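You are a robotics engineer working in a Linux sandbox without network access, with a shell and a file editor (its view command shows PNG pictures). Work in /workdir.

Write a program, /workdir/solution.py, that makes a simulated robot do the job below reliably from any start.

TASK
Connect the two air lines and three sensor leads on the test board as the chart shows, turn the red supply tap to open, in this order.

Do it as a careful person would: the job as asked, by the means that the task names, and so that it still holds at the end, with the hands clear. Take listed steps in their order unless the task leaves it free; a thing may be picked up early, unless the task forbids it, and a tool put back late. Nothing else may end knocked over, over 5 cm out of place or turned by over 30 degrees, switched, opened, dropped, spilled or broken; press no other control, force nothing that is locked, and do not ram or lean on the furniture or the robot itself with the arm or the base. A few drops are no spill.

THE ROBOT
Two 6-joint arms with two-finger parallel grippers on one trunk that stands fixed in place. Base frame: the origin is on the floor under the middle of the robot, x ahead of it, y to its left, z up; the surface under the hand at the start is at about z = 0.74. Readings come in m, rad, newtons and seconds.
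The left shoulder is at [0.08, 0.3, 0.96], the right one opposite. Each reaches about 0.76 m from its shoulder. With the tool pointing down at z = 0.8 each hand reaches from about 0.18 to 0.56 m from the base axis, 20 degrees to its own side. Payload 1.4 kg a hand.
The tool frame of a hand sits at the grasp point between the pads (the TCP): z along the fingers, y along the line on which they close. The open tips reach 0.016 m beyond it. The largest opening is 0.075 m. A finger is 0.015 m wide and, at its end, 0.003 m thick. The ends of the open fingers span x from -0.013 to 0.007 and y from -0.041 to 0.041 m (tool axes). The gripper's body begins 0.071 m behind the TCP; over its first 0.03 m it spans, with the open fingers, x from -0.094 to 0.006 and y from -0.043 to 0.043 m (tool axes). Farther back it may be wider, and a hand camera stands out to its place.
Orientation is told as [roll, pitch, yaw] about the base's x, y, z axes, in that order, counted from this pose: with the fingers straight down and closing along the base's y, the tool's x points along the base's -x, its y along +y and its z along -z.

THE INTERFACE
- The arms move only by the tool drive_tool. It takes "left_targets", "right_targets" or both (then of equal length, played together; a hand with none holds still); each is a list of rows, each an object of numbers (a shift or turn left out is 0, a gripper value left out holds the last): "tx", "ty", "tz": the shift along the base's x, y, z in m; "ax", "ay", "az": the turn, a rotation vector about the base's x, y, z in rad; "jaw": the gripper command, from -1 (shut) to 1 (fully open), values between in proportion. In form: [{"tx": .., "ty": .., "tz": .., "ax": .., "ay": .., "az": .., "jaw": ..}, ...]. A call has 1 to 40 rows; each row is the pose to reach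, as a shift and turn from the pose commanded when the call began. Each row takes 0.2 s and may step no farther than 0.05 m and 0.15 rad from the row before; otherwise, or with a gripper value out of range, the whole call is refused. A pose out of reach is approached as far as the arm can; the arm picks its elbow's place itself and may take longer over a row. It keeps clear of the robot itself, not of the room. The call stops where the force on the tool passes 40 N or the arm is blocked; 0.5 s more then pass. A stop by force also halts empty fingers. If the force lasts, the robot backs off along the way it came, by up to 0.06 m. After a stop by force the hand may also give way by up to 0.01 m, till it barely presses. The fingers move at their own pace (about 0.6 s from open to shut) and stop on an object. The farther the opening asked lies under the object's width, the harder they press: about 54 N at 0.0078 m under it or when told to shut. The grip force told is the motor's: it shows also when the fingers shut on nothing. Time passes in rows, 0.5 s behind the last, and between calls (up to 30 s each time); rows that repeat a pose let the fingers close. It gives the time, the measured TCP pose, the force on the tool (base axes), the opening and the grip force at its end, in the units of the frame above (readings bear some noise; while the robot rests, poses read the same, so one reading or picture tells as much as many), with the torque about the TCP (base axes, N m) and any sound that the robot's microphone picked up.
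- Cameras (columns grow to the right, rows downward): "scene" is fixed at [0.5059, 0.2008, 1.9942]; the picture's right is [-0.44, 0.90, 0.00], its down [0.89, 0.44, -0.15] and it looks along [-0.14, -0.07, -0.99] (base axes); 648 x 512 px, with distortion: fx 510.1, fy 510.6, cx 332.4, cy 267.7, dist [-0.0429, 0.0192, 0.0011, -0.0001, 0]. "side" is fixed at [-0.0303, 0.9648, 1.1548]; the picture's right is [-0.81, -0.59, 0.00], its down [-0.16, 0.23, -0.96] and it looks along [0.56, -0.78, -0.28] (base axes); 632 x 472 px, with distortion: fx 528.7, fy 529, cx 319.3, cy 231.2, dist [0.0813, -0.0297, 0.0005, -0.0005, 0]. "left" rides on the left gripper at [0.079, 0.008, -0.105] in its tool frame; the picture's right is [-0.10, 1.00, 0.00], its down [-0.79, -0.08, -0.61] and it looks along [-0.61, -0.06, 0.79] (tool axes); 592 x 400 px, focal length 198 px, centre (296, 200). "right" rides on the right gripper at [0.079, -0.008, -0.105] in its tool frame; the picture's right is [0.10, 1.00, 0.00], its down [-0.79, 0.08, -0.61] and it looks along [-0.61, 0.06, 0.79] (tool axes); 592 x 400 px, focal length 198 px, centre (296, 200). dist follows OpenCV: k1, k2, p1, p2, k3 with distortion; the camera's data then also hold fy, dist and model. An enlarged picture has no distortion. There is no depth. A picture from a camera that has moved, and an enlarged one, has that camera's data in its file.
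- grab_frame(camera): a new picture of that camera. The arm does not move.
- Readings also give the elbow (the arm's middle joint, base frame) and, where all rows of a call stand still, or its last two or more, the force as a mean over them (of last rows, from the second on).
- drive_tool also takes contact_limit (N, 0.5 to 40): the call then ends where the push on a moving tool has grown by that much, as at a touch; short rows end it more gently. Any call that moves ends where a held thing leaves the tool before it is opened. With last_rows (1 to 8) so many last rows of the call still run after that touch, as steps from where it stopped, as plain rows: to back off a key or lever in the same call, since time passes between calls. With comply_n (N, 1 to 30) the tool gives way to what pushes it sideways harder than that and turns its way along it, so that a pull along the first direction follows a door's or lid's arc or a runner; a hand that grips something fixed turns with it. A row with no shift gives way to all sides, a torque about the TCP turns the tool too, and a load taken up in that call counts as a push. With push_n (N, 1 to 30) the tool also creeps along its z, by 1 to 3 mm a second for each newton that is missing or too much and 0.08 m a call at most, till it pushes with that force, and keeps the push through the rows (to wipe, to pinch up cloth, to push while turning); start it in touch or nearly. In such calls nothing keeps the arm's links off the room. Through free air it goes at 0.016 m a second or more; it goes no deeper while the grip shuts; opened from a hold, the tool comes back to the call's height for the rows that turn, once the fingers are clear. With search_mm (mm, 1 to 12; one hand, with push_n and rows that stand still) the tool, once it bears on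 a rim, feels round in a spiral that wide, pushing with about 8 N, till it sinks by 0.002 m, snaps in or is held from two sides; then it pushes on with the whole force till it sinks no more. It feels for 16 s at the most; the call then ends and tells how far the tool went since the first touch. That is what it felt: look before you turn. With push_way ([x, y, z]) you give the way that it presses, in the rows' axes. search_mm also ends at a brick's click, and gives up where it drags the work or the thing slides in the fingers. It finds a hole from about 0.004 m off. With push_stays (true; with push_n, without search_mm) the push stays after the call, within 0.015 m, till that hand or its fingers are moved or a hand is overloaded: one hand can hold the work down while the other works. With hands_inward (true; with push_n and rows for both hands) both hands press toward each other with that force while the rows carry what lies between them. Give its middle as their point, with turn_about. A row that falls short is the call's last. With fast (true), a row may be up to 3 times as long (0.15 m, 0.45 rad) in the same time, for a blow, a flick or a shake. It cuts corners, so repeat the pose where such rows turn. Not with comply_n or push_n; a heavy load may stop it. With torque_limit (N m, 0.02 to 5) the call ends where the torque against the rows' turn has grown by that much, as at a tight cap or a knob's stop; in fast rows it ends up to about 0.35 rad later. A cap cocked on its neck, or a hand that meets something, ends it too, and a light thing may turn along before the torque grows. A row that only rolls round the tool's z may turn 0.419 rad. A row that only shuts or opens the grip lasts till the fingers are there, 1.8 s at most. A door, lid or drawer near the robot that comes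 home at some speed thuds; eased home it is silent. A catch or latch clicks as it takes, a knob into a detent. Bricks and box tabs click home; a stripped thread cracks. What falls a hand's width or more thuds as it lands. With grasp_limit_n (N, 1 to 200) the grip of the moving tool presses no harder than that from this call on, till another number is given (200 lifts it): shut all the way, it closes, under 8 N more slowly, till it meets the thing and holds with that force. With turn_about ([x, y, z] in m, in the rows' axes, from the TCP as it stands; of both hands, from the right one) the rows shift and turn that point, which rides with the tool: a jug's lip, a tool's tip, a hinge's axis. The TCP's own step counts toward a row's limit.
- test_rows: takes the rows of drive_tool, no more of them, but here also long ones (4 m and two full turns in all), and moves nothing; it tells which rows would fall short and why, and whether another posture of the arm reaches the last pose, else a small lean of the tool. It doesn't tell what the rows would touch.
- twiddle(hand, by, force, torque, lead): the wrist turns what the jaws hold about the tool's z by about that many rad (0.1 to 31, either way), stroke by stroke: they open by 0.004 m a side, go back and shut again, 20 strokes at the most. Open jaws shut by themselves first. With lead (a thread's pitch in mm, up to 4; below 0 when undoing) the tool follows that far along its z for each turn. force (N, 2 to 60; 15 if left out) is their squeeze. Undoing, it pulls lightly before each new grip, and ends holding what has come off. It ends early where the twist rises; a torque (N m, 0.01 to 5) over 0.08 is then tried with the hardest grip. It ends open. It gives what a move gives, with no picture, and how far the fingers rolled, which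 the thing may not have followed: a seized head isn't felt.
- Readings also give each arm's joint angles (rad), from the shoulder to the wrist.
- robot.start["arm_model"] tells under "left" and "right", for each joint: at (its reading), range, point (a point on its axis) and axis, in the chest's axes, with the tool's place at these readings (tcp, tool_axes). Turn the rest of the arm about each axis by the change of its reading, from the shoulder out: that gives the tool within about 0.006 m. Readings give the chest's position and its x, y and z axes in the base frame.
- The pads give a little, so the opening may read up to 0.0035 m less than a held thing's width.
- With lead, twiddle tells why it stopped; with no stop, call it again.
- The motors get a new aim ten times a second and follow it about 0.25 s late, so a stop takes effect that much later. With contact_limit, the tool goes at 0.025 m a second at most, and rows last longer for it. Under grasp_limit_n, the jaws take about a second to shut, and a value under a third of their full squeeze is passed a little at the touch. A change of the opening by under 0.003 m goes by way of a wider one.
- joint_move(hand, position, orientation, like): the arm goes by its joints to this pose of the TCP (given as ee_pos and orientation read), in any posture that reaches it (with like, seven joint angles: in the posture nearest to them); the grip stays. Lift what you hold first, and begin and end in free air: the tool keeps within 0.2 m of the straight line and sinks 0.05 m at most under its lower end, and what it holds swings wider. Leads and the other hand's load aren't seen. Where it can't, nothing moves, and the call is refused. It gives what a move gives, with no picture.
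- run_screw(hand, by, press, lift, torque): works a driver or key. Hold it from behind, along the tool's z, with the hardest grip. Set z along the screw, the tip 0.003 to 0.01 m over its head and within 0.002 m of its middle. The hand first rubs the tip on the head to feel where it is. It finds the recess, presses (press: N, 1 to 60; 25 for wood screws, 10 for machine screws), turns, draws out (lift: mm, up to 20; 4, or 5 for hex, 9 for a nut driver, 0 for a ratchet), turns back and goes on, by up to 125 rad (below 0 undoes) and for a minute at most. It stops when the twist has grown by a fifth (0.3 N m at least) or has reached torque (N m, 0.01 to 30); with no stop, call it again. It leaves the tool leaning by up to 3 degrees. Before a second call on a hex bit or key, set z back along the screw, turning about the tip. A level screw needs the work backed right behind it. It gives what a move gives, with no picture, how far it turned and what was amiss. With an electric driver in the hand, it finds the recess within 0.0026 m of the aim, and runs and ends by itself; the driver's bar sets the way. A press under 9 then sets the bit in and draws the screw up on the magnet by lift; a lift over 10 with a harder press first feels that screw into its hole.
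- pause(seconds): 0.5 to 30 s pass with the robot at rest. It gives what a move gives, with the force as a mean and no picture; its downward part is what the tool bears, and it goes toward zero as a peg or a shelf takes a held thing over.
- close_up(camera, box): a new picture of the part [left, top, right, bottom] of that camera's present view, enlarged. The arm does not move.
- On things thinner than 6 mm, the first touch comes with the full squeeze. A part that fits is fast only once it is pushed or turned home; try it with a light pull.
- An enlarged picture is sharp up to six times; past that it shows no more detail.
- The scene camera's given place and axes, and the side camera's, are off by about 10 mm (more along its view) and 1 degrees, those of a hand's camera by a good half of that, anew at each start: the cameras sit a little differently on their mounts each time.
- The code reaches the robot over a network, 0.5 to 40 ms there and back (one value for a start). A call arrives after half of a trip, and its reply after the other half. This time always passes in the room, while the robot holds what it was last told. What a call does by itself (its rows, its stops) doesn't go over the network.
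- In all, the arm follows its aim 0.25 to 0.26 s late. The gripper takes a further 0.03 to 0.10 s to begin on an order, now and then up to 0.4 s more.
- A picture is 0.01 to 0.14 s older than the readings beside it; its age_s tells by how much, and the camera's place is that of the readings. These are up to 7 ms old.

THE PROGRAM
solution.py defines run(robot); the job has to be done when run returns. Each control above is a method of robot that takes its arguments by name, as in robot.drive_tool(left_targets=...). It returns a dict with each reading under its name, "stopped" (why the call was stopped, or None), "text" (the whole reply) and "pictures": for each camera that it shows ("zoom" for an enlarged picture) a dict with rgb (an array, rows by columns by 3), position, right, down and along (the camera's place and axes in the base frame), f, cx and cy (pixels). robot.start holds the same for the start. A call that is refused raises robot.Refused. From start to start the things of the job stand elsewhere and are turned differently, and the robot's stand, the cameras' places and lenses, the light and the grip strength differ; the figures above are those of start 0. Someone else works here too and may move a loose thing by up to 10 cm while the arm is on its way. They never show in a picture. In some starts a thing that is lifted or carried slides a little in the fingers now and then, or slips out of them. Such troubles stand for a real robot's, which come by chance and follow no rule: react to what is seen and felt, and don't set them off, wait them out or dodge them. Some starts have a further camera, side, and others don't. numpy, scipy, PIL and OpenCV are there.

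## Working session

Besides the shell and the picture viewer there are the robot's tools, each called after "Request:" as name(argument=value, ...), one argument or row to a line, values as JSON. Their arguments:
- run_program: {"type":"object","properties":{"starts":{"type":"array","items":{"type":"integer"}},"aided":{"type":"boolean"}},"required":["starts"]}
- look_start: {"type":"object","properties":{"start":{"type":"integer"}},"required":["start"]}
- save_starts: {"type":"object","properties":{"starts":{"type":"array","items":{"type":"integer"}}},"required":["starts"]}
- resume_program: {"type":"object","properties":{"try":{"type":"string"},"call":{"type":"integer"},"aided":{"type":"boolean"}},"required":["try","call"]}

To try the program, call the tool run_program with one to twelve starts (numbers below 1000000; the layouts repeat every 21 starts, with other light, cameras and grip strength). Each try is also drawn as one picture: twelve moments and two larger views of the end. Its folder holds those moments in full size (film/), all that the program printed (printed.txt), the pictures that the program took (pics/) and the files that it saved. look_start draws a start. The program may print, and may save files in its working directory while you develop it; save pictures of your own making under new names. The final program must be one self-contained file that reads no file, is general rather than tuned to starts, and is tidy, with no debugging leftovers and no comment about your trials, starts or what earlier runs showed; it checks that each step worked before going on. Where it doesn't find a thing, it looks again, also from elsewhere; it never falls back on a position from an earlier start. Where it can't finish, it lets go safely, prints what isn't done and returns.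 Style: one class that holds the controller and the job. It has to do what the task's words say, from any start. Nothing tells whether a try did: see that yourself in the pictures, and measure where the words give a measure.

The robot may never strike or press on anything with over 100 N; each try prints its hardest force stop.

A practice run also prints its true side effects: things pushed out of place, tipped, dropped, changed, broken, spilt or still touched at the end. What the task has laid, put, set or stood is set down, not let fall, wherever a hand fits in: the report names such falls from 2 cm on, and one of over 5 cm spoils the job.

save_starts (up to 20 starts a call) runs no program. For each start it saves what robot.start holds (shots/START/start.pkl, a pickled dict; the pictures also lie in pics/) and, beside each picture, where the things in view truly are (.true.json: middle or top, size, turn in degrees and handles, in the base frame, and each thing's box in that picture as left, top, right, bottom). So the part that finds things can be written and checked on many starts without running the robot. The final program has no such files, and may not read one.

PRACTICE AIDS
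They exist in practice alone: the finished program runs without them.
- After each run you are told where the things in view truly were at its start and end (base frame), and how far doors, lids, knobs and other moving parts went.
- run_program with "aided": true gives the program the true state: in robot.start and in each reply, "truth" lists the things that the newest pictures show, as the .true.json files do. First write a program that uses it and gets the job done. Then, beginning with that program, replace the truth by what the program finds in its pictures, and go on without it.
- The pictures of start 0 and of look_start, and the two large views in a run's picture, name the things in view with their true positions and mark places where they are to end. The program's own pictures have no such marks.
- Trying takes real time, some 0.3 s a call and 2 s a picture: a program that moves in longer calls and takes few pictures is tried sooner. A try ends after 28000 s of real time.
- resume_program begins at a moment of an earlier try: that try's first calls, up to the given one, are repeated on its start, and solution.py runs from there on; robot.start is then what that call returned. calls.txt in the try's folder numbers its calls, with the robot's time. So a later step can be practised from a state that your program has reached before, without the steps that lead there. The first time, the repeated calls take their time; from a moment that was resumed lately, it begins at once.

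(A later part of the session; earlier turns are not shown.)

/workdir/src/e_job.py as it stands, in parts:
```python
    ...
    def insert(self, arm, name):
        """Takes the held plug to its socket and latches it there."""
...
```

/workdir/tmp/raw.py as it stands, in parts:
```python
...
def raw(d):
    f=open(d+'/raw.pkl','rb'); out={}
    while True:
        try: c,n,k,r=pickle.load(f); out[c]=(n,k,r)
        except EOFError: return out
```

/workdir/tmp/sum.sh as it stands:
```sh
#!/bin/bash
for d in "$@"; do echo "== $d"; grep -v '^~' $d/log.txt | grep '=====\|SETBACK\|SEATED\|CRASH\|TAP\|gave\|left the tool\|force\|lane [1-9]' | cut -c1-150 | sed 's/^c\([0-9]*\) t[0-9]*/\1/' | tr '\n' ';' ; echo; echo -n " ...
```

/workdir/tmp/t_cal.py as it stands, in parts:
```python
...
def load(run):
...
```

```bash
cd /workdir; tmp/sum.sh runs/017_start*; grep -v '^~' runs/017_start0/log.txt | head -150 | cut -c1-220
```

```text
== runs/017_start0
32 ===== blue A [389 444 745] -12;62 ===== blue OPEN [380 379 745] 38.1;91 ===== red B [608 506 749] 30.3;98 lane 8;125 SETBACK no plug lies free;130 SETBACK no plug lies free;135 SETBACK no plug lies free;140 SETBACK no plug lies free;145 SETBACK no plug lies free;150 SETBACK no plug lies free;155 SETBACK no plug lies free;160 SETBACK no plug lies free;165 SETBACK no plug lies free;168 SEATED (A B OPEN);201 ===== yellow X1 [580 -214 746] 24.8;229 ===== yellow JAW [408 -166 744] -62.5;266 ===== green X2 [609 -354 742] 31.8;273 lane 16;299 ===== green CAP [447 -232 743] -59.4;304 lane 8;337 ===== grey X3 [479 -355 743] -49.2;342 lane 8;375 SETBACK no plug lies free;383 ===== grey END [268 -12 748] 103;388 lane 16;427 SEATED (A B CAP END JAW OPEN X1 X2 X3);441 TAP True;
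presses per plug:  1 1 1 1 1 1 1 1 1
== runs/017_start1
38 ===== red B [495 498 745] 26.9;98 SETBACK no plug lies free;132 SETBACK no plug lies free;167 SETBACK no plug lies free;203 SETBACK no plug lies free;238 SETBACK no plug lies free;273 SETBACK no plug lies free;307 SETBACK no plug lies free;342 SETBACK no plug lies free;378 SETBACK no plug lies free;414 SETBACK no plug lies free;448 SETBACK no plug lies free;451 SEATED (B);484 ===== yellow X1 [442 -306 745] 20;513 ===== yellow JAW [408 -220 743] -64.7;551 ===== grey X3 [408 -496 745] -1.6;556 lane 16;578 ===== grey END [350 -309 743] -71;606 ===== green X2 [592 -370 743] 28.7;611 lane 16;639 SETBACK no plug lies free;644 SETBACK no plug lies free;649 SETBACK no plug lies free;654 SETBACK no plug lies free;659 SETBACK no plug lies free;664 SETBACK no plug lies free;669 SETBACK no plug lies free;674 SETBACK no plug lies free;679 SETBACK no plug lies free;682 SEATED (B END JAW X1 X2 X3);696 TAP True;
presses per plug:  1 1 1 1 1 1
== runs/017_start4
34 ===== blue A [376 407 746] -2.54;60 ===== blue OPEN [380 298 746] 57.6;98 ===== red B [508 528 750] 10.6;103 lane 8;126 ===== red SHUT [326 370 746] 52.5;182 SEATED (A B OPEN SHUT);216 ===== yellow X1 [410 -228 744] 19.4;252 SETBACK no plug lies free;257 SETBACK no plug lies free;262 SETBACK no plug lies free;267 SETBACK no plug lies free;272 SETBACK no plug lies free;277 SETBACK no plug lies free;282 SETBACK no plug lies free;287 SETBACK no plug lies free;292 SETBACK no plug lies free;297 SETBACK no plug lies free;302 SETBACK no plug lies free;307 SETBACK no plug lies free;312 SETBACK no plug lies free;315 SEATED (A B OPEN SHUT X1);329 TAP True;
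presses per plug:  1 1 1 3 1
c4 t4 calibrate left ([0.8 3.8 1.1] [0.7 3.8 1.2])
c8 t7<1> board 293 0.842 [10.4 -16.2 -4.5] [0.1 3.5 1.9]
c8 t7 corrected 1 [0.0 -0.1 -0.1 -1.8 0.9 -0.0 -0.0 -1.1 0.0] [460 218 783] 2.05 [0.00 0.00 0.02 0.01 0.15 0.00]
c10 t10<2> board 228 0.954 [-0.13 -0.37 -0.72] [0.1 0.1 1.8]
c10 t10 corrected 2 [0.0 -0.1 -0.1 -2.0 0.8 0.1 -0.2 -1.1 -0.0] [461 217 782] 2.12 [0.00 0.00 0.17 0.12 0.06 0.31]
c13 t15<3> board 170 0.919 [-0.14 0.25 0.23] [0.3 0.0 2.1]
c13 t15 corrected 3 [-0.0 -0.1 -0.1 -2.3 0.8 0.1 -0.2 -0.7 0.0] [462 217 783] 2.11 [0.03 0.11 0.10 0.22 0.08 0.24]
c16 t19 corrected 4 [-0.0 -0.2 -0.1 -2.2 0.1 -0.5 -0.2 -1.4 0.4] [461 215 783] 1.1 [0.69 0.60 0.18 0.67 0.81 0.30]
c18 t21 corrected 5 [-0.0 -0.2 0.0 -1.7 0.1 -0.7 0.2 -1.7 0.5] [458 215 783] 0.696 [0.84 0.69 0.38 0.89 0.75 0.32]
c20 t24 corrected 6 [0.0 -0.5 0.3 -1.8 0.2 -1.1 0.2 -1.5 -0.0] [458 217 783] 0.742 [0.79 0.84 0.32 0.95 0.72 0.27]
c23 t29 corrected 7 [0.0 -0.5 0.3 -1.9 0.3 -1.1 0.2 -1.5 -0.0] [458 217 783] 0.729 [0.74 0.78 0.30 0.86 0.70 0.25]
c27 t34<8> found blue [388 444 746] -11.5 1  
c27 t34<9> found blue [398 493 746] -11.7 1  
c28 t37   short [-5.2 9.2 24.9 -3.9 3.6 7.6] miss [3.9 -1.5 9.7]
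c30 t37<11> found red [611 504 747] 30.4 1  
c30 t37<12> found red [636 460 748] 29.5 0.768  
c30 t37 plans 2 ((blue (0 [28.0 0.0 0.0])) (blue (0 [28.0 0.0 0.0])) (red (0 [28.0 0.0 0.0])) (red (4.8 [28.0 -8.0 0.0]))) truth (((411 485 747 -12) (400 436 747 -12)) ((614 511 747 30) (639 468 747 30)))
c32 t42<14> sight [389 444 745] -12 1.98 0.977 clutter 0.0563
c32 t42 ===== blue A [389 444 745] -12
c36 t46<16> grip miss [-0.73 -1.26 -0.78] 1.73 0.826 746 [0.9 0.2 3.0]
c37 t48 lane 0
c39 t61 carried ((388 401 748 31) (395 241 792 0))
c40 t61<17> board 180 0.938 [-0.5 -2.0 -0.4] [-0.18 0.23 0.62]
c42 t63<18> held [7.2 -0.2 8.8] 27.8 was [7.2 0.0 8.8] 27.7 0.17 0.923 13.5
c43 t63 tip [-6.3 -1.7 -1.0] [-0.13 -0.32]
c45 t65 tip [-1.6 -0.3 -0.6] [-0.14 -0.54]
c47 t66 tip [-0.90 0.13 -1.02] [-0.18 -0.98]
c49 t67 tip [0.29 -0.07 0.55] [-0.16 -1.21]
c51 t68 pressed 12 [7.4 -0.0 0.6] [-10.3 0.9 -5.6] ((388 387 748 36) (429 241 783 0))
c52 t70 TEXT (stopped in row 4 (left hand): the arm was blocked)
c52 t70 snap 20 ((388 387 748 38) (436 241 783 1))
c56 t74<25> home A [-0.03 -0.12 -1.23] 0.568 0.932
c60 t79<26> found blue [380 376 745] 37.3 0.999  
c60 t79 plans 1 ((blue (0 [28.0 0.0 0.0]))) truth (((388 387 748 38) (436 241 782 0)))
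c62 t84<28> sight [380 379 745] 38.1 2.03 1 clutter 0
c62 t84 ===== blue OPEN [380 379 745] 38.1
c66 t88<30> grip miss [-0.32 0.45 0.04] 2.51 0.928 746 [1.4 0.4 2.0]
c67 t90 lane 0
c68 t98 carried ((395 297 794 1) (436 241 782 0))
c69 t98<31> board 143 0.947 [-0.1 -1.7 -0.1] [-0.12 -0.16 0.30]
c71 t100<32> held [7.6 -0.3 9.8] 27.3 was [7.5 -0.0 9.7] 27.7 0.246 0.867 13.5
c72 t100 tip [-5.6 -1.8 -0.5] [0.14 0.61]
c74 t101 tip [0.73 0.38 0.70] [0.28 1.00]
c76 t102 pressed 12 [8.7 -0.2 0.5] [-9.9 -1.1 -5.1] ((430 299 782 1) (436 241 782 0))
c77 t104 TEXT (stopped in row 4 (left hand): the arm was blocked)
c77 t104 snap 20 ((436 299 782 0) (436 241 782 0))
c81 t109<37> home OPEN [0.2 -0.4 -1.7] 1 0.909
c85 t116   short [-7.6 -13.0 42.3 -19.7 -2.4 -2.4] miss [2.3 -2.8 3.5]
c87 t116<39> found red [612 505 749] 30.2 1  
c89 t119 plans 3 ((red (0 [28.0 0.0 0.0]))) truth (((614 511 748 30) (639 468 747 30)))
c90 t123   short [0.6 6.4 13.6 0.5 1.1 2.9] miss [4.1 1.8 8.2]
c91 t123<42> sight [608 506 749] 30.3 2.12 1 clutter 0
c91 t123 ===== red B [608 506 749] 30.3
c92 t125   short [0.8 14.1 -16.0 20.9 -1.0 -1.4] miss [2.5 1.5 4.5]
c95 t128<44> grip miss [3.0 0.7 4.3] 2.17 0.934 749 [1.2 -1.0 2.0]
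c97 t129<45> grip miss [0.3 2.0 -0.8] 2.22 0.868 749 [2.3 0.2 3.9]
c98 t131 lane 8
c102 t165 carried ((394 192 791 1) (417 203 748 28))
c103 t165<46> board 147 0.955 [-0.94 -1.27 0.07] [-0.41 0.29 0.69]
c105 t167<47> held [8.0 -0.2 8.0] 27.9 was [8.1 -0.0 8.1] 28.2 0.212 0.857 13.5
c106 t167 tip [-7.6 0.5 -1.7] [0.13 0.06]
c108 t168 tip [-1.6 1.9 -2.1] [0.16 -0.47]
c110 t170 tip [-1.6 1.9 -0.9] [0.12 -0.98]
c112 t171 tip [-1.15 0.10 -1.44] [0.05 -1.38]
c114 t172 tip [0.21 -0.38 0.66] [-0.02 -1.44]
c116 t174 pressed 12 [7.8 -0.3 0.4] [-11.4 0.7 -3.9] ((429 189 783 1) (427 197 747 36))
c117 t176 TEXT (stopped in row 4 (left hand): the arm was blocked)
c117 t176 snap 20 ((436 189 782 1) (427 196 747 39))
c121 t180<55> home B [-0.70 -0.36 -0.46] 0.998 0.886
c125 t185<56> found red [420 186 746] 40.3 0.8  
c125 t185<57> found red [426 190 781] 0.125 0.705  not loose
c125 t185 plans 1 ((red None)) truth (((436 189 782 1) (427 196 747 39)))
c125 t185 SETBACK no plug lies free
c130 t191<59> found red [420 185 743] 39 0.799  
c130 t191<60> found red [438 151 748] -0.408 0.513  not loose
c130 t191 plans 1 ((red None)) truth (((436 189 782 1) (427 196 747 39)))
c130 t191 SETBACK no plug lies free
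c135 t196<62> found red [421 186 744] 39.4 0.8  
c135 t196<63> found red [427 192 781] -0.22 0.657  not loose
c135 t196 plans 1 ((red None)) truth (((436 189 782 1) (427 196 747 39)))
c135 t196 SETBACK no plug lies free
c140 t202<65> found red [421 183 744] 38.9 0.8  
c140 t202<66> found red [427 190 781] -3.18 0.621  not loose
c140 t202 plans 1 ((red None)) truth (((436 189 782 1) (427 196 747 39)))
c140 t202 SETBACK no plug lies free
c145 t208<68> found red [424 188 780] 0.909 1  not loose
c145 t208<69> found red [421 184 745] 40.1 0.8  
c145 t208 plans 1 ((red None)) truth (((436 189 782 1) (427 196 747 39)))
c145 t208 SETBACK no plug lies free
c150 t214<71> found red [424 189 780] 0.235 1  not loose
c150 t214<72> found red [421 185 745] 40.1 0.797  
c150 t214 plans 1 ((red None)) truth (((436 189 782 1) (427 196 747 39)))
c150 t214 SETBACK no plug lies free
c155 t220<74> found red [420 184 744] 38.9 0.783  
c155 t220<75> found red [426 190 781] -0.454 0.624  not loose
c155 t220 plans 1 ((red None)) truth (((436 189 782 1) (427 196 747 39)))
c155 t220 SETBACK no plug lies free
c160 t226<77> found red [421 183 744] 39.6 0.8  
c160 t226 plans 1 ((red None)) truth (((436 189 782 1) (427 196 747 39)))
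c160 t226 SETBACK no plug lies free
c165 t232<79> found red [424 188 780] 1.15 1  not loose
c165 t232<80> found red [421 183 744] 38.9 0.798  
c165 t232 plans 1 ((red None)) truth (((436 189 782 1) (427 196 747 39)))
c165 t232 SETBACK no plug lies free
c168 t238 SEATED (A B OPEN)
c172 t243 calibrate right ([5.3 1.3 -4.0] [5.6 1.3 -4.4])
c176 t246<82> board 303 0.817 [-16.1 -7.1 -2.0] [2.3 2.3 -0.8]
c176 t246 corrected 1 [0.0 -0.1 -0.1 -0.4 2.0 -0.5 0.8 -0.8 -0.3] [460 214 782] -0.771 [0.00 0.00 0.04 0.12 0.10 0.00]
c178 t249<83> board 224 0.926 [-0.4 -0.8 1.9] [0.38 -0.04 -1.18]
c178 t249 corrected 2 [-0.0 -0.0 -0.1 -0.1 1.7 -0.8 0.9 -1.1 -0.4] [457 213 783] -0.477 [0.09 0.24 0.57 0.24 0.17 0.53]
c179 t251   short [1.2 -7.7 -11.0 -3.1 1.8 2.2] miss [-3.1 -3.8 -6.7]
c181 t254<84> board 181 0.874 [-1.9 0.3 0.7] [-0.16 0.43 -0.29]
c181 t254 corrected 3 [-0.0 0.0 -0.0 -0.2 2.0 -0.6 0.4 -1.0 -0.8] [456 213 783] -0.0843 [0.37 0.24 0.58 0.30 0.25 0.51]
c182 t255   short [2.4 -9.4 -8.9 -4.7 0.2 2.5] miss [-1.8 -4.2 -6.8]
c183 t258   short [4.9 15.3 12.8 -16.5 -6.4 -8.5] miss [0.6 -3.3 8.7]
c184 t258 corrected 4 [0.0 0.0 0.1 -0.3 2.0 -0.5 0.6 -1.1 -0.8] [457 213 782] -0.206 [0.36 0.31 0.55 0.43 0.44 0.47]
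c186 t261 corrected 5 [-0.0 0.0 0.1 -0.1 1.9 -0.6 0.4 -1.3 -0.8] [455 212 782] -0.0883 [0.30 0.52 0.48 0.54 0.46 0.38]
c188 t264 corrected 6 [0.0 0.0 -0.1 -0.1 1.9 -1.0 0.5 -1.1 -0.3] [456 212 782] -0.226 [0.49 0.56 0.45 0.48 0.46 0.38]
c191 t268 corrected 7 [-0.0 0.0 -0.0 -0.1 1.9 -0.9 0.5 -1.1 -0.3] [456 212 782] -0.299 [0.46 0.54 0.41 0.47 0.41 0.37]
c195 t273<89> found grey [526 -430 746] -2.85 0.721  
c195 t273<90> found grey [524 -484 746] -1.36 0.64  
c198 t276<92> found yellow [601 -264 746] 24.4 1  
c198 t276<93> found yellow [580 -219 747] 26.2 0.993  
c199 t276<94> found green [638 -402 747] 30.6 1  
c199 t276<95> found green [610 -359 746] 31.6 0.995  
c199 t276 plans 2 ((grey (0 [28.0 0.0 0.0])) (grey (0 [28.0 0.0 0.0])) (yellow (0 [28.0 0.0 0.0])) (yellow (0 [28.0 0.0 0.0])) (green (4.8 [28.0 -8.0 0.0])) (green (0 [28.0 0.0 0.0]))) truth (((592 -201 747 24) (613 -246
c201 t280<97> sight [580 -214 746] 24.8 -2.3 1 clutter 0
c201 t280 ===== yellow X1 [580 -214 746] 24.8
c205 t285<99> grip miss [0.18 0.93 0.33] 0.884 0.913 745 [0.0 0.7 2.4]
c206 t286 spares [-0.03 -0.03 -0.02 -0.02 -0.01 -0.00 0.22 0.47 0.64 0.78 0.91 1.02 1.01]
c206 t286 lane 0
c210 t321 carried ((394 123 791 0) (419 -187 748 -59))
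c211 t321<100> board 145 0.948 [-1.4 2.2 2.5] [0.45 0.38 -0.13]
c213 t323<101> held [7.8 0.1 9.4] 25.8 was [8.0 -0.0 9.5] 26.6 0.352 0.882 13.6
c214 t323 tip [-10.7 1.1 0.8] [0.27 0.46]
c216 t324 tip [-1.15 -0.49 0.23] [0.31 0.20]
c218 t326 pressed 12 [6.0 0.2 -0.3] [-12.1 -2.2 -2.7] ((428 126 783 0) (414 -176 748 -62))
c219 t327 snap 20 ((433 126 782 0) (414 -176 748 -62))
c222 t332   short [-0.5 -21.4 7.8 -8.3 2.1 0.2] miss [-2.2 -1.7 -9.5]
c223 t332<106> home X1 [-0.04 0.00 0.30] 0.954 0.795
c227 t338<107> found yellow [408 -165 740] -64.4 1  
c227 t338 plans 1 ((yellow (4.8 [28.0 8.0 0.0]))) truth (((433 126 782 0) (414 -176 748 -62)))
c229 t343<109> sight [408 -166 744] -62.5 0.0317 0.985 clutter 0
c229 t343 ===== yellow JAW [408 -166 744] -62.5
c233 t346<111> grip miss [-0.9 -1.2 2.1] 0.628 0.91 744 [-0.3 0.6 6.2]
c235 t348<112> grip miss [0.1 -0.4 2.4] 1.16 0.912 744 [0.9 1.0 6.1]
c237 t350<113> grip miss [-0.4 0.0 2.3] 1.14 0.91 744 [-0.1 0.5 5.3]
c238 t351 lane 0
c240 t367 carried ((433 126 782 0) (398 -94 798 0))
c241 t367<114> board 177 0.922 [-1.7 2.5 -0.1] [-0.08 -0.08 0.06]
```

View /workdir/runs/017_start1/film.png

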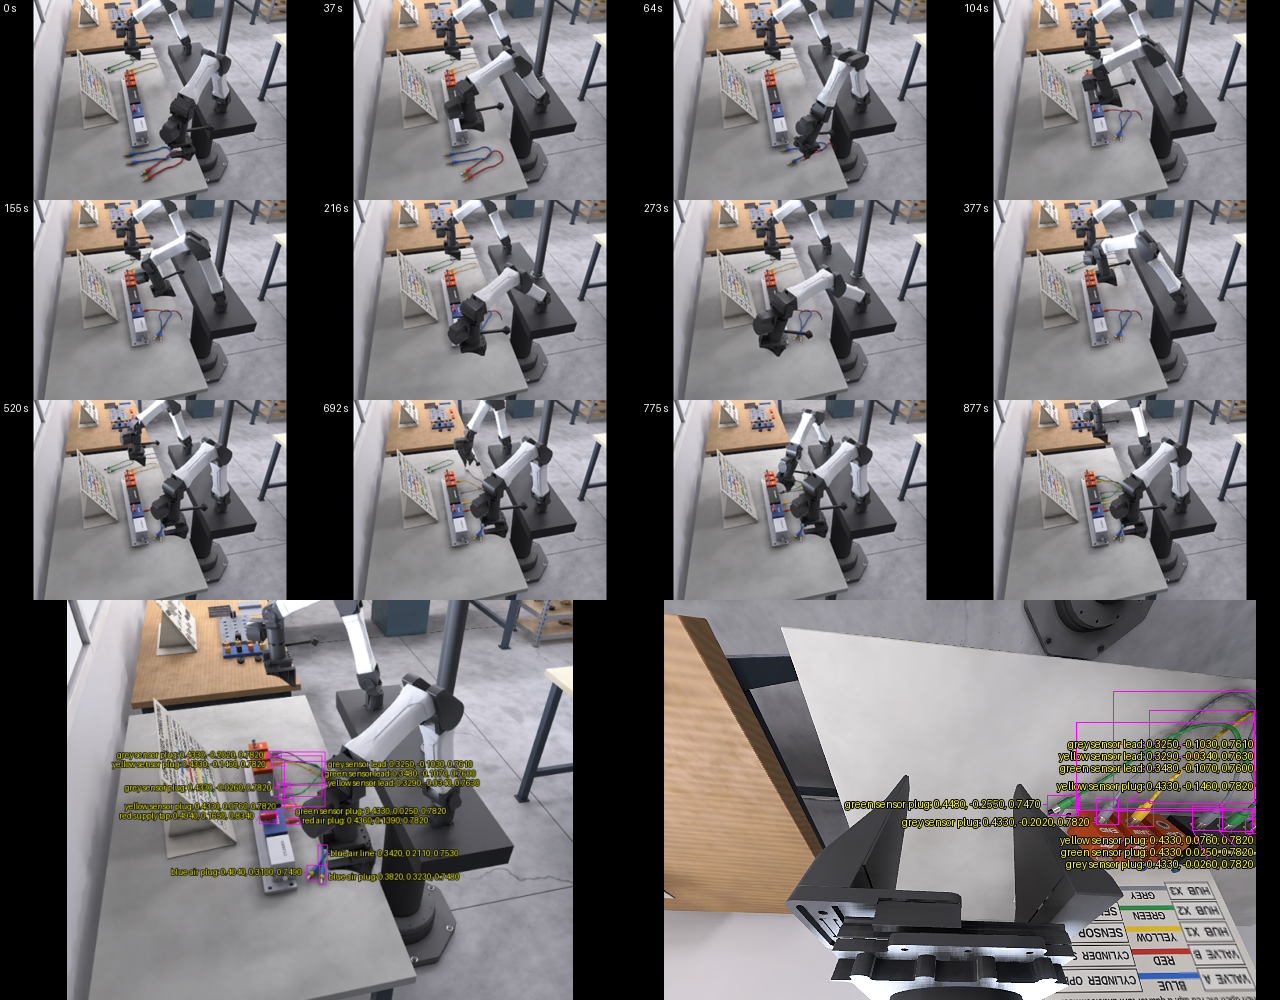

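```bash
cd /workdir; cat tmp/top.py | head -60; cat tmp/t_free.py; ls tmp; ls runs/017_start1 | head -20; ls runs/017_start1/film
```

```text
import pickle,sys,numpy as np,cv2
def top(pic,x0=0.15,x1=0.75,y0=-0.72,y1=0.78,res=0.002,z=0.745):
    xs=np.arange(x1,x0,-res); ys=np.arange(y1,y0,-res)
    P=np.stack(np.broadcast_arrays(xs[:,None],ys[None,:],z),-1).reshape(-1,3)
    A=np.array([pic['right'],pic['down'],pic['along']]); L=(P-pic['position'])@A.T
    K=np.array([[pic['f'],0,pic['cx']],[0,pic.get('fy',pic['f']),pic['cy']],[0,0,1.]])
    uv=cv2.projectPoints(L,np.zeros(3),np.zeros(3),K,np.array(pic.get('dist',[0]*5),float))[0].reshape(len(xs),len(ys),2).astype('f4')
    return cv2.remap(pic['rgb'],uv,None,cv2.INTER_CUBIC)
if __name__=='__main__':
    ims=[]
    for s in map(int,sys.argv[1:]):
        st=pickle.load(open(f'/workdir/shots/{s}/start.pkl','rb'))
        im=top(st['pictures']['scene'],res=0.0024)[...,::-1].copy(); cv2.putText(im,str(s),(5,20),0,0.7,(0,255,255),2); ims.append(im)
    while len(ims)%3: ims.append(ims[0]*0)
    cv2.imwrite('/workdir/tmp/m.png',np.vstack([np.hstack(ims[i:i+3]) for i in range(0,len(ims),3)]))
import sys,numpy as np
sys.path.insert(0,'tmp'); from raw import raw
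R=raw(sys.argv[1]); col=sys.argv[2]; a,b=int(sys.argv[3]),int(sys.argv[4]); h='left' if col in('red','blue') else 'right'
for c in range(a,b+1):
    n,k,r=R[c]
    if n!='drive_tool': continue
    T=[t for t in r.get('truth',[]) if t['name'].startswith(col) and 'tap' not in t['name']]
    print(c,f"t{r['clock']:.1f}",len(k.get(h+'_targets',[])),np.round(np.array(r[h+'_ee_pos'])*1000).astype(int),[(*[round(x*1000) for x in t['centre']],round(t['yaw']+90)) for t in T if 'plug' in t['name']],[[tuple(round(x*1000) for x in p) for p in t['corners'][1:3]] for t in T if 'corners' in t])
a.png
an1.py
an2.py
an3.py
an4.py
an5.py
b.png
b_vis_old.py
ba.py
base.py
bf.pkl
cal.pkl
dbg.py
e.py
kin.py
m.png
m_scene_0.png
m_scene_12.png
m_scene_18.png
m_scene_6.png
m_side_0.png
m_side_12.png
m_side_18.png
m_side_6.png
mont.py
mp.py
new.txt
old.txt
raw.py
recon.py
run_dev.py
src_old
sub.py
sum.sh
t1.py
t2.py
t_b2.py
t_board.py
t_cal.py
t_cal2.py
t_cal3.py
t_cam.py
t_clut.py
t_dims.py
t_dims2.py
t_dyn.py
t_find.py
t_fr.py
t_free.py
t_hue.py
t_kin.py
t_kin2.py
t_lost.py
t_lost2.py
t_mask.py
t_noise.py
t_plug.py
t_reach.py
t_screw.py
t_stiff.py
t_stiff2.py
t_stiff3.py
t_surv.py
t_tap.py
t_tips.py
t_top.py
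t_tw.py
top.py
truth.py
v.py
x1.py
x_dyn.py
x_id.py
x_search.py
calls.txt
d001.pkl
d001_board.jpg
d002.pkl
d002_board.jpg
d003.pkl
d003_board.jpg
d004.pkl
d004_board.jpg
d005.pkl
d005_board.jpg
d006.pkl
d006_board.jpg
d007.pkl
d007_board.jpg
d008.pkl
d008_found.jpg
d009.pkl
d009_found.jpg
d010.pkl
00_0s.png
01_37s.png
02_64s.png
03_104s.png
04_155s.png
05_216s.png
06_273s.png
07_377s.png
08_520s.png
09_692s.png
10_775s.png
11_877s.png
```

```bash
cd /workdir; for d in runs/016_start* runs/017_start*; do echo $d $(stat -c %y $d/d001.pkl | cut -c12-19) $(stat -c %y $d/log.txt | cut -c12-19) $(tail -1 $d/log.txt | cut -c1-12); done; cat tmp/raw.py; python3 - <<'E'
import sys; sys.path.insert(0,'tmp'); from raw import raw
R=raw('017_start1') if 0 else None
import pickle
f=open('runs/017_start1/raw.pkl','rb')
for i in range(45): c,n,k,r=pickle.load(f)
for t in r['truth']: print(t)
E
cat runs/017_start1/calls.txt | head -5; ls runs
```

```text
runs/016_start0 17:53:21 18:13:59 c553 t773 TA
runs/016_start1 17:52:53 18:11:49 c493 t699 TA
runs/016_start17 17:52:52 18:08:05 c382 t557 TA
runs/016_start2 17:52:56 18:14:24 c534 t752 TA
runs/016_start4 17:52:53 18:16:50 c662 t876 TA
runs/017_start0 18:29:22 18:54:48 c441 t692 TA
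runs/017_start1 18:29:23 18:59:21 c696 t874 TA
runs/017_start4 18:29:22 18:44:24 c330 t446
import pickle
def raw(d):
    f=open(d+'/raw.pkl','rb'); out={}
    while True:
        try: c,n,k,r=pickle.load(f); out[c]=(n,k,r)
        except EOFError: return out
{'name': 'blue air line', 'centre': [0.337, 0.291, 0.752], 'corners': [[0.406, 0.35, 0.748], [0.266, 0.274, 0.754], [0.286, 0.238, 0.761], [0.414, 0.339, 0.746]], 'top_z': 0.761}
{'name': 'blue air plug', 'centre': [0.424, 0.371, 0.748], 'size': [0.015, 0.015, 0.06], 'yaw': 139.0, 'tilt': 89, 'foot_top_z': [0.739, 0.756]}
{'name': 'blue air plug', 'centre': [0.438, 0.353, 0.749], 'size': [0.015, 0.015, 0.06], 'yaw': 117.0, 'tilt': 96, 'foot_top_z': [0.737, 0.761]}
{'name': 'red air line', 'centre': [0.258, 0.261, 0.688], 'corners': [[0.368, 0.285, 0.794], [0.208, 0.246, 0.678], [0.216, 0.239, 0.715], [0.368, 0.285, 0.794]], 'top_z': 0.794}
{'name': 'red air plug', 'centre': [0.254, 0.274, 0.498], 'size': [0.015, 0.015, 0.06], 'yaw': 19.0, 'tilt': 6, 'foot_top_z': [0.467, 0.529]}
{'name': 'red air plug', 'centre': [0.395, 0.29, 0.793], 'size': [0.015, 0.015, 0.06], 'yaw': -79.0, 'tilt': 88, 'foot_top_z': [0.783, 0.803]}
{'name': 'yellow sensor lead', 'centre': [0.342, -0.362, 0.743], 'corners': [[0.422, -0.308, 0.747], [0.268, -0.362, 0.742], [0.274, -0.403, 0.742], [0.438, -0.355, 0.747]], 'top_z': 0.747}
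{'name': 'yellow sensor plug', 'centre': [0.446, -0.299, 0.747], 'size': [0.015, 0.015, 0.055], 'yaw': -71.0, 'tilt': 90, 'foot_top_z': [0.74, 0.755]}
{'name': 'yellow sensor plug', 'centre': [0.462, -0.346, 0.747], 'size': [0.015, 0.015, 0.055], 'yaw': -71.0, 'tilt': 90, 'foot_top_z': [0.74, 0.755]}
{'name': 'green sensor lead', 'centre': [0.501, -0.439, 0.743], 'corners': [[0.572, -0.373, 0.747], [0.424, -0.455, 0.742], [0.448, -0.491, 0.742], [0.596, -0.418, 0.747]], 'top_z': 0.747}
{'name': 'green sensor plug', 'centre': [0.594, -0.361, 0.747], 'size': [0.015, 0.015, 0.055], 'yaw': -62.0, 'tilt': 90, 'foot_top_z': [0.74, 0.755]}
{'name': 'green sensor plug', 'centre': [0.618, -0.405, 0.747], 'size': [0.015, 0.015, 0.055], 'yaw': -62.0, 'tilt': 90, 'foot_top_z': [0.74, 0.755]}
{'name': 'grey sensor lead', 'centre': [0.294, -0.512, 0.743], 'corners': [[0.232, -0.484, 0.742], [0.219, -0.53, 0.742], [0.386, -0.54, 0.747], [0.388, -0.49, 0.747]], 'top_z': 0.747}
{'name': 'grey sensor plug', 'centre': [0.414, -0.491, 0.747], 'size': [0.015, 0.015, 0.055], 'yaw': -92.0, 'tilt': 90, 'foot_top_z': [0.74, 0.755]}
{'name': 'grey sensor plug', 'centre': [0.412, -0.541, 0.747], 'size': [0.015, 0.015, 0.055], 'yaw': -92.0, 'tilt': 90, 'foot_top_z': [0.74, 0.755]}
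{'name': 'red supply tap', 'centre': [0.494, 0.165, 0.834], 'handles': [[0.494, 0.165, 0.836]], 'moves': 'turns', 'axis': [0.0, 0.0, 1.0], 'pivot': [0.494, 0.165, 0.818], 'now': 0.0, 'shut_open': [0.0, 90.0]}
1 3.8 s drive_tool
2 3.8 s close_up
3 5.4 s drive_tool
4 5.4 s close_up
5 6.7 s drive_tool
003_start0
004_start4
005_start0
005_start1
005_start10
005_start11
005_start12
005_start2
005_start3
005_start5
005_start6
005_start7
005_start8
005_start9
006_start4
007_start0
007_start4
008_start4
009_start0
009_start1
009_start4
010_start1
010_start4
011_start4
012_start1
013_start1
013_start17
013_start4
014_start1
014_start17
014_start4
015_start1
015_start17
016_start0
016_start1
016_start17
016_start2
016_start4
017_start0
017_start1
017_start4
```

```bash
cd /workdir; python3 tmp/top.py 0 1 2 3 4 5 6 7 8 9 10 11; cp tmp/m.png tmp/a.png;  python3 tmp/top.py 12 13 14 15 16 17 18 19 20; cp tmp/m.png tmp/b.png
```

```text
(no output)
```

View /workdir/tmp/a.png

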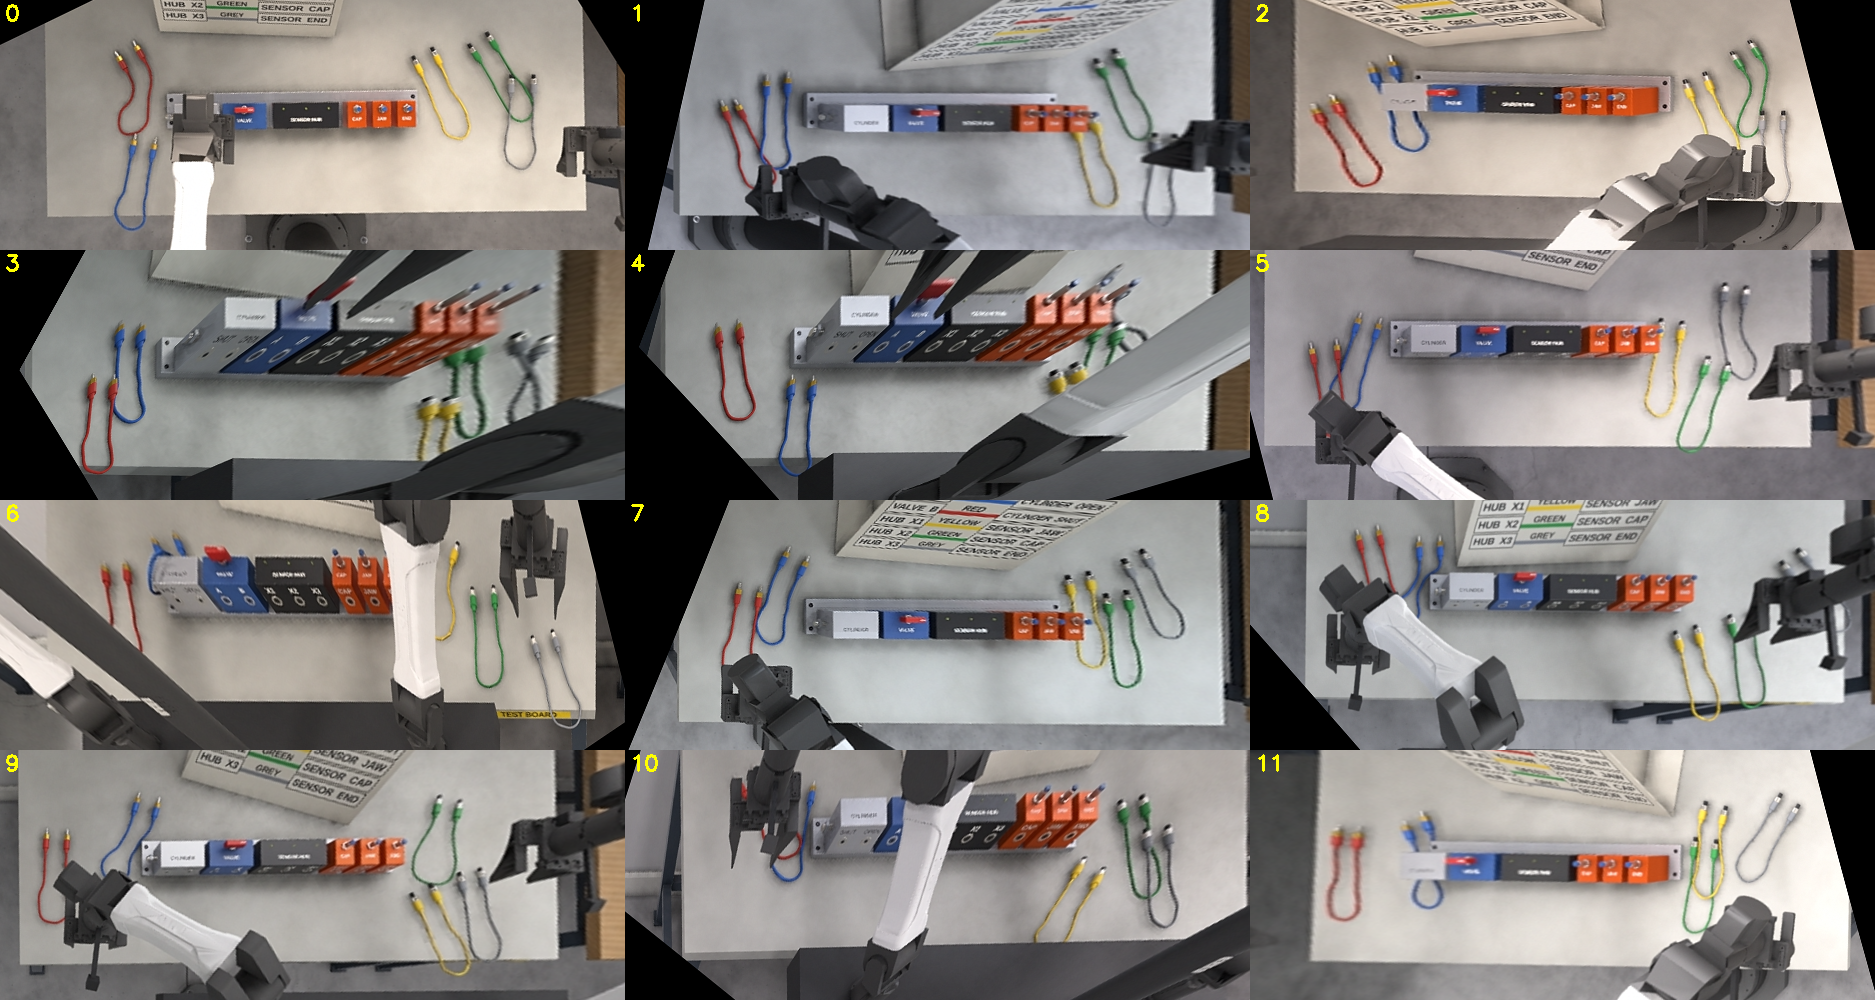

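View /workdir/tmp/b.png

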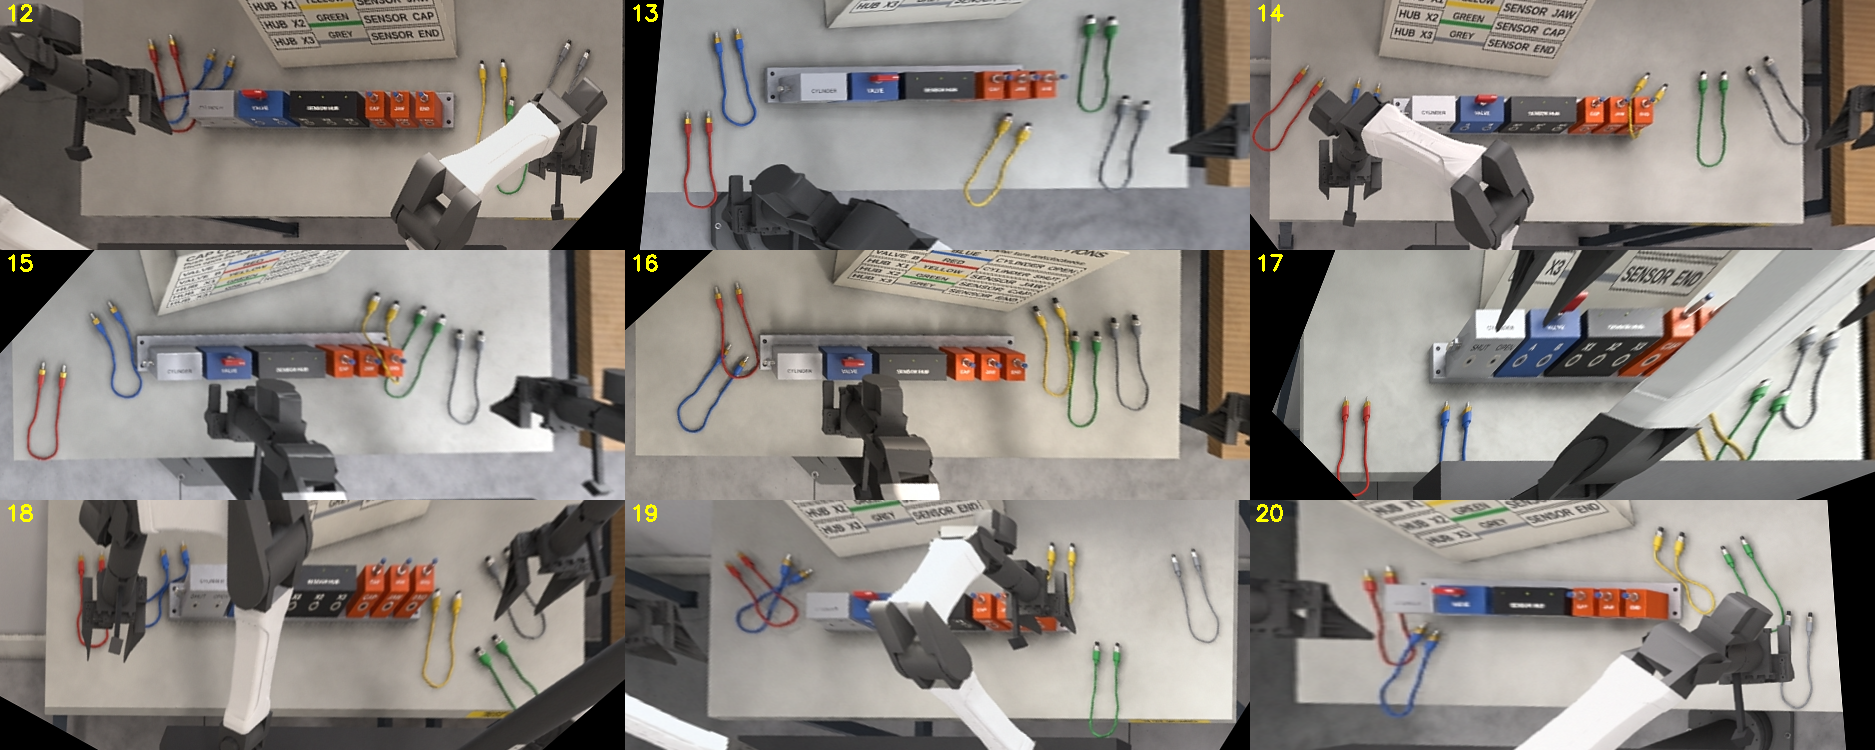

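```bash
cd /workdir; cat > tmp/carries.py <<'E'
import sys,re,glob,numpy as np
sys.path.insert(0,'tmp'); from raw import raw
def pl(r,col): return [(np.array(t['centre'])*1000, (t['yaw']+90+90)%180-90) for t in r.get('truth') or [] if t['name'].startswith(col) and 'plug' in t['name']]
for d in sys.argv[1:]:
    R=raw(d); L=[l for l in open(d+'/log.txt')]
    marks=[(int(l.split()[0].lstrip('~')[1:]),l.split()[3],l.split()[4]) for l in L if ' ===== ' in l]
    seen=set()
    for i,(c,col,name) in enumerate(marks):
        if col in seen: continue
        seen.add(col)
        end=marks[i+1][0] if i+1<len(marks) else max(R)
        h='left' if col in('red','blue') else 'right'; sg=1 if h=='left' else -1
        a=pl(R[c][2],col)
        b=None
        for cc in range(end,c,-1):
            b=pl(R[cc][2],col)
            if len(b)==2: break
        if len(a)<2 or len(b)<2: print(d,col,name,'?',a,b); continue
        cg=[cc for cc in range(c,end) if R[cc][0]=='drive_tool' and R[cc][2][h+'_width']<0.017][0]
        ee=np.array(R[cg][2][h+'_ee_pos'])*1000
        a.sort(key=lambda p:np.linalg.norm(p[0]-ee)); b.sort(key=lambda p:-p[0][2])
        f=lambda p:'(%3.0f %4.0f %3.0f|%4.0f)'%(p[0][0],sg*p[0][1],p[0][2],sg*p[1])
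        print(d[5:].ljust(12),col.ljust(6),name.ljust(4),'inner' if sg*a[0][0][1]<sg*a[1][0][1] else 'OUTER',f(a[0]),f(a[1]),'->',f(b[0]),f(b[1]))
E
python3 tmp/carries.py runs/01[3-7]_start*
```

```text
013_start1   blue   A    OUTER (549  446 747|  -2) (556  395 747|  -2) -> (436  191 782|   0) (423  232 747|  20)
013_start1   yellow JAW  inner (446  299 747| -19) (462  346 747| -19) -> (433  146 782|  -1) (458  344 748|  24)
013_start1   grey   END  inner (414  491 747|   2) (412  541 747|   2) -> (433  202 782|  -0) (271  455 748|  83)
013_start1   green  CAP  inner (595  361 747| -28) (618  405 747| -28) -> (433   90 782|  -0) (305  352 748|  70)
013_start17  blue   A    inner (368  270 747|  -3) (370  320 747|  -3) -> (435  191 782|   0) (312  372 748|  66)
013_start17  red    B    inner (382  504 747|  -1) (383  553 747|  -2) -> (436  139 782|   0) (317  335 748|  49)
013_start4   blue   A    inner (396  355 747|  -3) (399  404 747|  -3) -> (436  241 782|   0) (369  390 748|  43)
013_start4   red    B    inner (530  527 747|   2) (522  577 747|   6) -> (436  189 782|   1) (247  266 523|  82)
013_start4   yellow JAW  inner (408  221 747| -20) (425  268 747| -20) -> (433   96 782|  -0) (434  261 748|   9)
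013_start4   green  CAP  OUTER (356  113 748|  69) (432   -9 747|  52) -> (433   40 782|   1) (426   -5 747|  29)
013_start4   grey   END  OUTER (618  377 747|  40) (650  339 747|  40) -> (618  377 748|  40) (644  342 747|  42)
014_start1   blue   A    OUTER (549  446 747|  -2) (556  395 747|  -2) -> (436  191 782|   0) (424  240 747|  24)
014_start1   red    B    OUTER (327  415 748|  64) (376  388 748|  62) -> (436  139 782|   1) (312  264 748|  73)
014_start1   yellow JAW  inner (446  299 747| -19) (462  346 747| -19) -> (446  299 747| -19) (462  346 747| -19)
014_start1   grey   END  inner (414  491 747|   2) (412  541 747|   2) -> (433  202 782|   1) (248  227 518|  85)
014_start17  blue   A    inner (368  270 747|  -3) (370  320 747|  -3) -> (436  191 782|   0) (285  393 748|  77)
014_start17  red    B    inner (382  507 747|  -1) (383  553 747|  -2) -> (436  139 782|   0) (415  134 748| -59)
014_start17  yellow JAW  inner (376  239 747| -28) (397  275 747| -25) -> (433  146 782|  -0) (418  243 748|  12)
014_start17  green  CAP  inner (421  401 748|  26) (397  445 747|  25) -> (433   90 782|  -0) (361  385 748|  68)
014_start17  grey   END  inner (542  511 747|  14) (531  560 747|  14) -> (433  202 782|  -0) (398  464 748|  51)
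014_start4   blue   A    inner (396  355 747|  -3) (399  404 747|  -3) -> (436  241 782|   0) (396  396 748|  36)
014_start4   red    B    inner (531  527 747|  10) (522  577 747|  10) -> (436  189 782|   0) (301  394 748|  62)
014_start4   yellow JAW  inner (408  221 747| -20) (425  268 747| -20) -> (433   96 782|   1) (432  270 748|   7)
014_start4   green  CAP  OUTER (397  114 748|  71) (438  -25 747|  68) -> (397  111 748|  68) (438  -25 747|  68)
014_start4   grey   END  OUTER (618  377 747|  40) (650  339 747|  40) -> (650  339 747|  40) (618  377 747|  40)
016_start0   blue   A    inner (400  436 747| -12) (411  485 747| -12) -> (436  241 782|   0) (383  388 748|  40)
016_start0   red    B    OUTER (614  511 748|  30) (639  468 748|  29) -> (436  189 782|   0) (420  370 750|  12)
016_start0   yellow JAW  inner (592  201 747| -24) (613  246 747| -24) -> (433   96 782|  -0) (471  281 748|  26)
016_start0   green  CAP  inner (621  338 747| -32) (647  380 747| -32) -> (433   40 782|  -1) (507  327 748|  37)
016_start0   grey   END  OUTER (468  357 748|  49) (296   19 749|  79) -> (296   19 749|  79) (468  357 748|  49)
016_start1   blue   A    inner (556  395 747|  -2) (549  446 747|  -2) -> (436  191 782|  -1) (452  420 748|  34)
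016_start1   red    B    OUTER (348  434 748|  58) (394  397 748|  56) -> (436  139 782|  -1) (342  260 748|  52)
016_start1   yellow JAW  inner (446  299 747| -19) (462  346 747| -19) -> (446  299 747| -19) (462  346 747| -19)
016_start1   grey   END  inner (414  491 747|   2) (412  541 747|   2) -> (433  202 782|  -1) (398  492 748|  64)
016_start1   green  CAP  inner (594  361 747| -28) (618  405 747| -28) -> (433   90 782|  -0) (539  297 748|  24)
016_start17  blue   A    inner (368  270 747|  -3) (370  320 747|  -3) -> (436  191 782|   0) (375  320 748|  39)
016_start17  red    B    inner (382  504 747|  -2) (383  553 747|  -2) -> (436  139 782|   0) (326  347 748|  56)
016_start17  yellow JAW  inner (376  239 747| -28) (397  275 747| -25) -> (434  146 782|  -0) (308   13 748| -86)
016_start17  green  CAP  inner (421  401 748|  26) (397  445 748|  25) -> (433   90 782|  -0) (376  386 748|  65)
016_start17  grey   END  inner (542  511 747|  14) (531  560 747|  14) -> (433  202 781|  -1) (416  487 748|  59)
016_start2   blue   A    inner (542  403 747|  19) (525  450 747|  19) -> (436  191 782|   1) (371  360 748|  45)
016_start2   red    B    inner (449  536 747|  28) (426  581 747|  28) -> (436  139 782|   0) (327  344 748|  57)
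016_start2   yellow JAW  inner (503  289 747| -23) (523  335 747| -23) -> (433  146 782|  -0) (516  345 748|  20)
016_start2   grey   END  inner (432  464 748|  -1) (433  513 747|  -1) -> (433  202 782|  -0) (390  435 748|  55)
016_start2   green  CAP  inner (511  316 748|  66) (490  360 748| -77) -> (399  338 750|  63) (381  301 748|   3)
016_start4   blue   A    inner (396  355 747|  -3) (399  404 747|  -3) -> (436  241 782|   0) (395  396 748|  36)
016_start4   red    B    inner (531  527 747|  10) (522  577 747|  10) -> (436  189 782|   0) (341  390 748|  51)
016_start4   yellow JAW  inner (408  221 747| -20) (425  268 747| -20) -> (433   96 782|   1) (433  271 748|   9)
016_start4   green  CAP  OUTER (391  109 748|  72) (438  -10 747|  68) -> (390  108 748|  71) (438  -10 747|  68)
016_start4   grey   END  OUTER (620  378 748|  39) (650  339 748|  39) -> (433  152 782|  -0) (448  336 748| -70)
017_start0   blue   A    inner (400  436 747| -12) (411  485 747| -12) -> (436  241 782|   0) (388  387 748|  38)
017_start0   red    B    OUTER (614  511 748|  30) (639  468 747|  30) -> (436  189 782|   1) (427  196 747|  39)
017_start0   yellow X1   inner (592  201 747| -24) (613  246 747| -24) -> (433 -126 782|  -0) (414  176 748|  62)
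017_start0   green  X2   inner (621  338 747| -32) (647  380 747| -32) -> (433  -75 782|  -0) (453  240 748|  59)
017_start0   grey   X3   OUTER (490  357 748|  49) (295   29 753|  50) -> (433  -24 783|   1) (261   -7 749|  75)
017_start1   red    B    inner (493  509 747|  27) (490  544 747|  21) -> (436  139 782|   0) (278  185 525|  61)
017_start1   yellow X1   inner (446  299 747| -19) (462  346 747| -19) -> (433  -76 782|  -0) (404  234 748|  65)
017_start1   grey   X3   inner (414  491 747|   2) (412  541 747|   2) -> (433   26 782|  -0) (345  321 748|  72)
017_start1   green  X2   inner (594  361 747| -28) (618  405 747| -28) -> (433  -25 782|  -0) (448  255 747|  42)
017_start4   blue   A    OUTER (399  404 747|  -3) (396  355 747|  -3) -> (436  241 782|   0) (394  314 748|  57)
017_start4   red    B    inner (531  527 747|  10) (522  577 747|  10) -> (436  189 782|   0) (343  384 748|  53)
017_start4   yellow X1   inner (408  221 747| -20) (425  268 747| -20) -> (433 -126 782|  -1) (453  210 748|  48)
```

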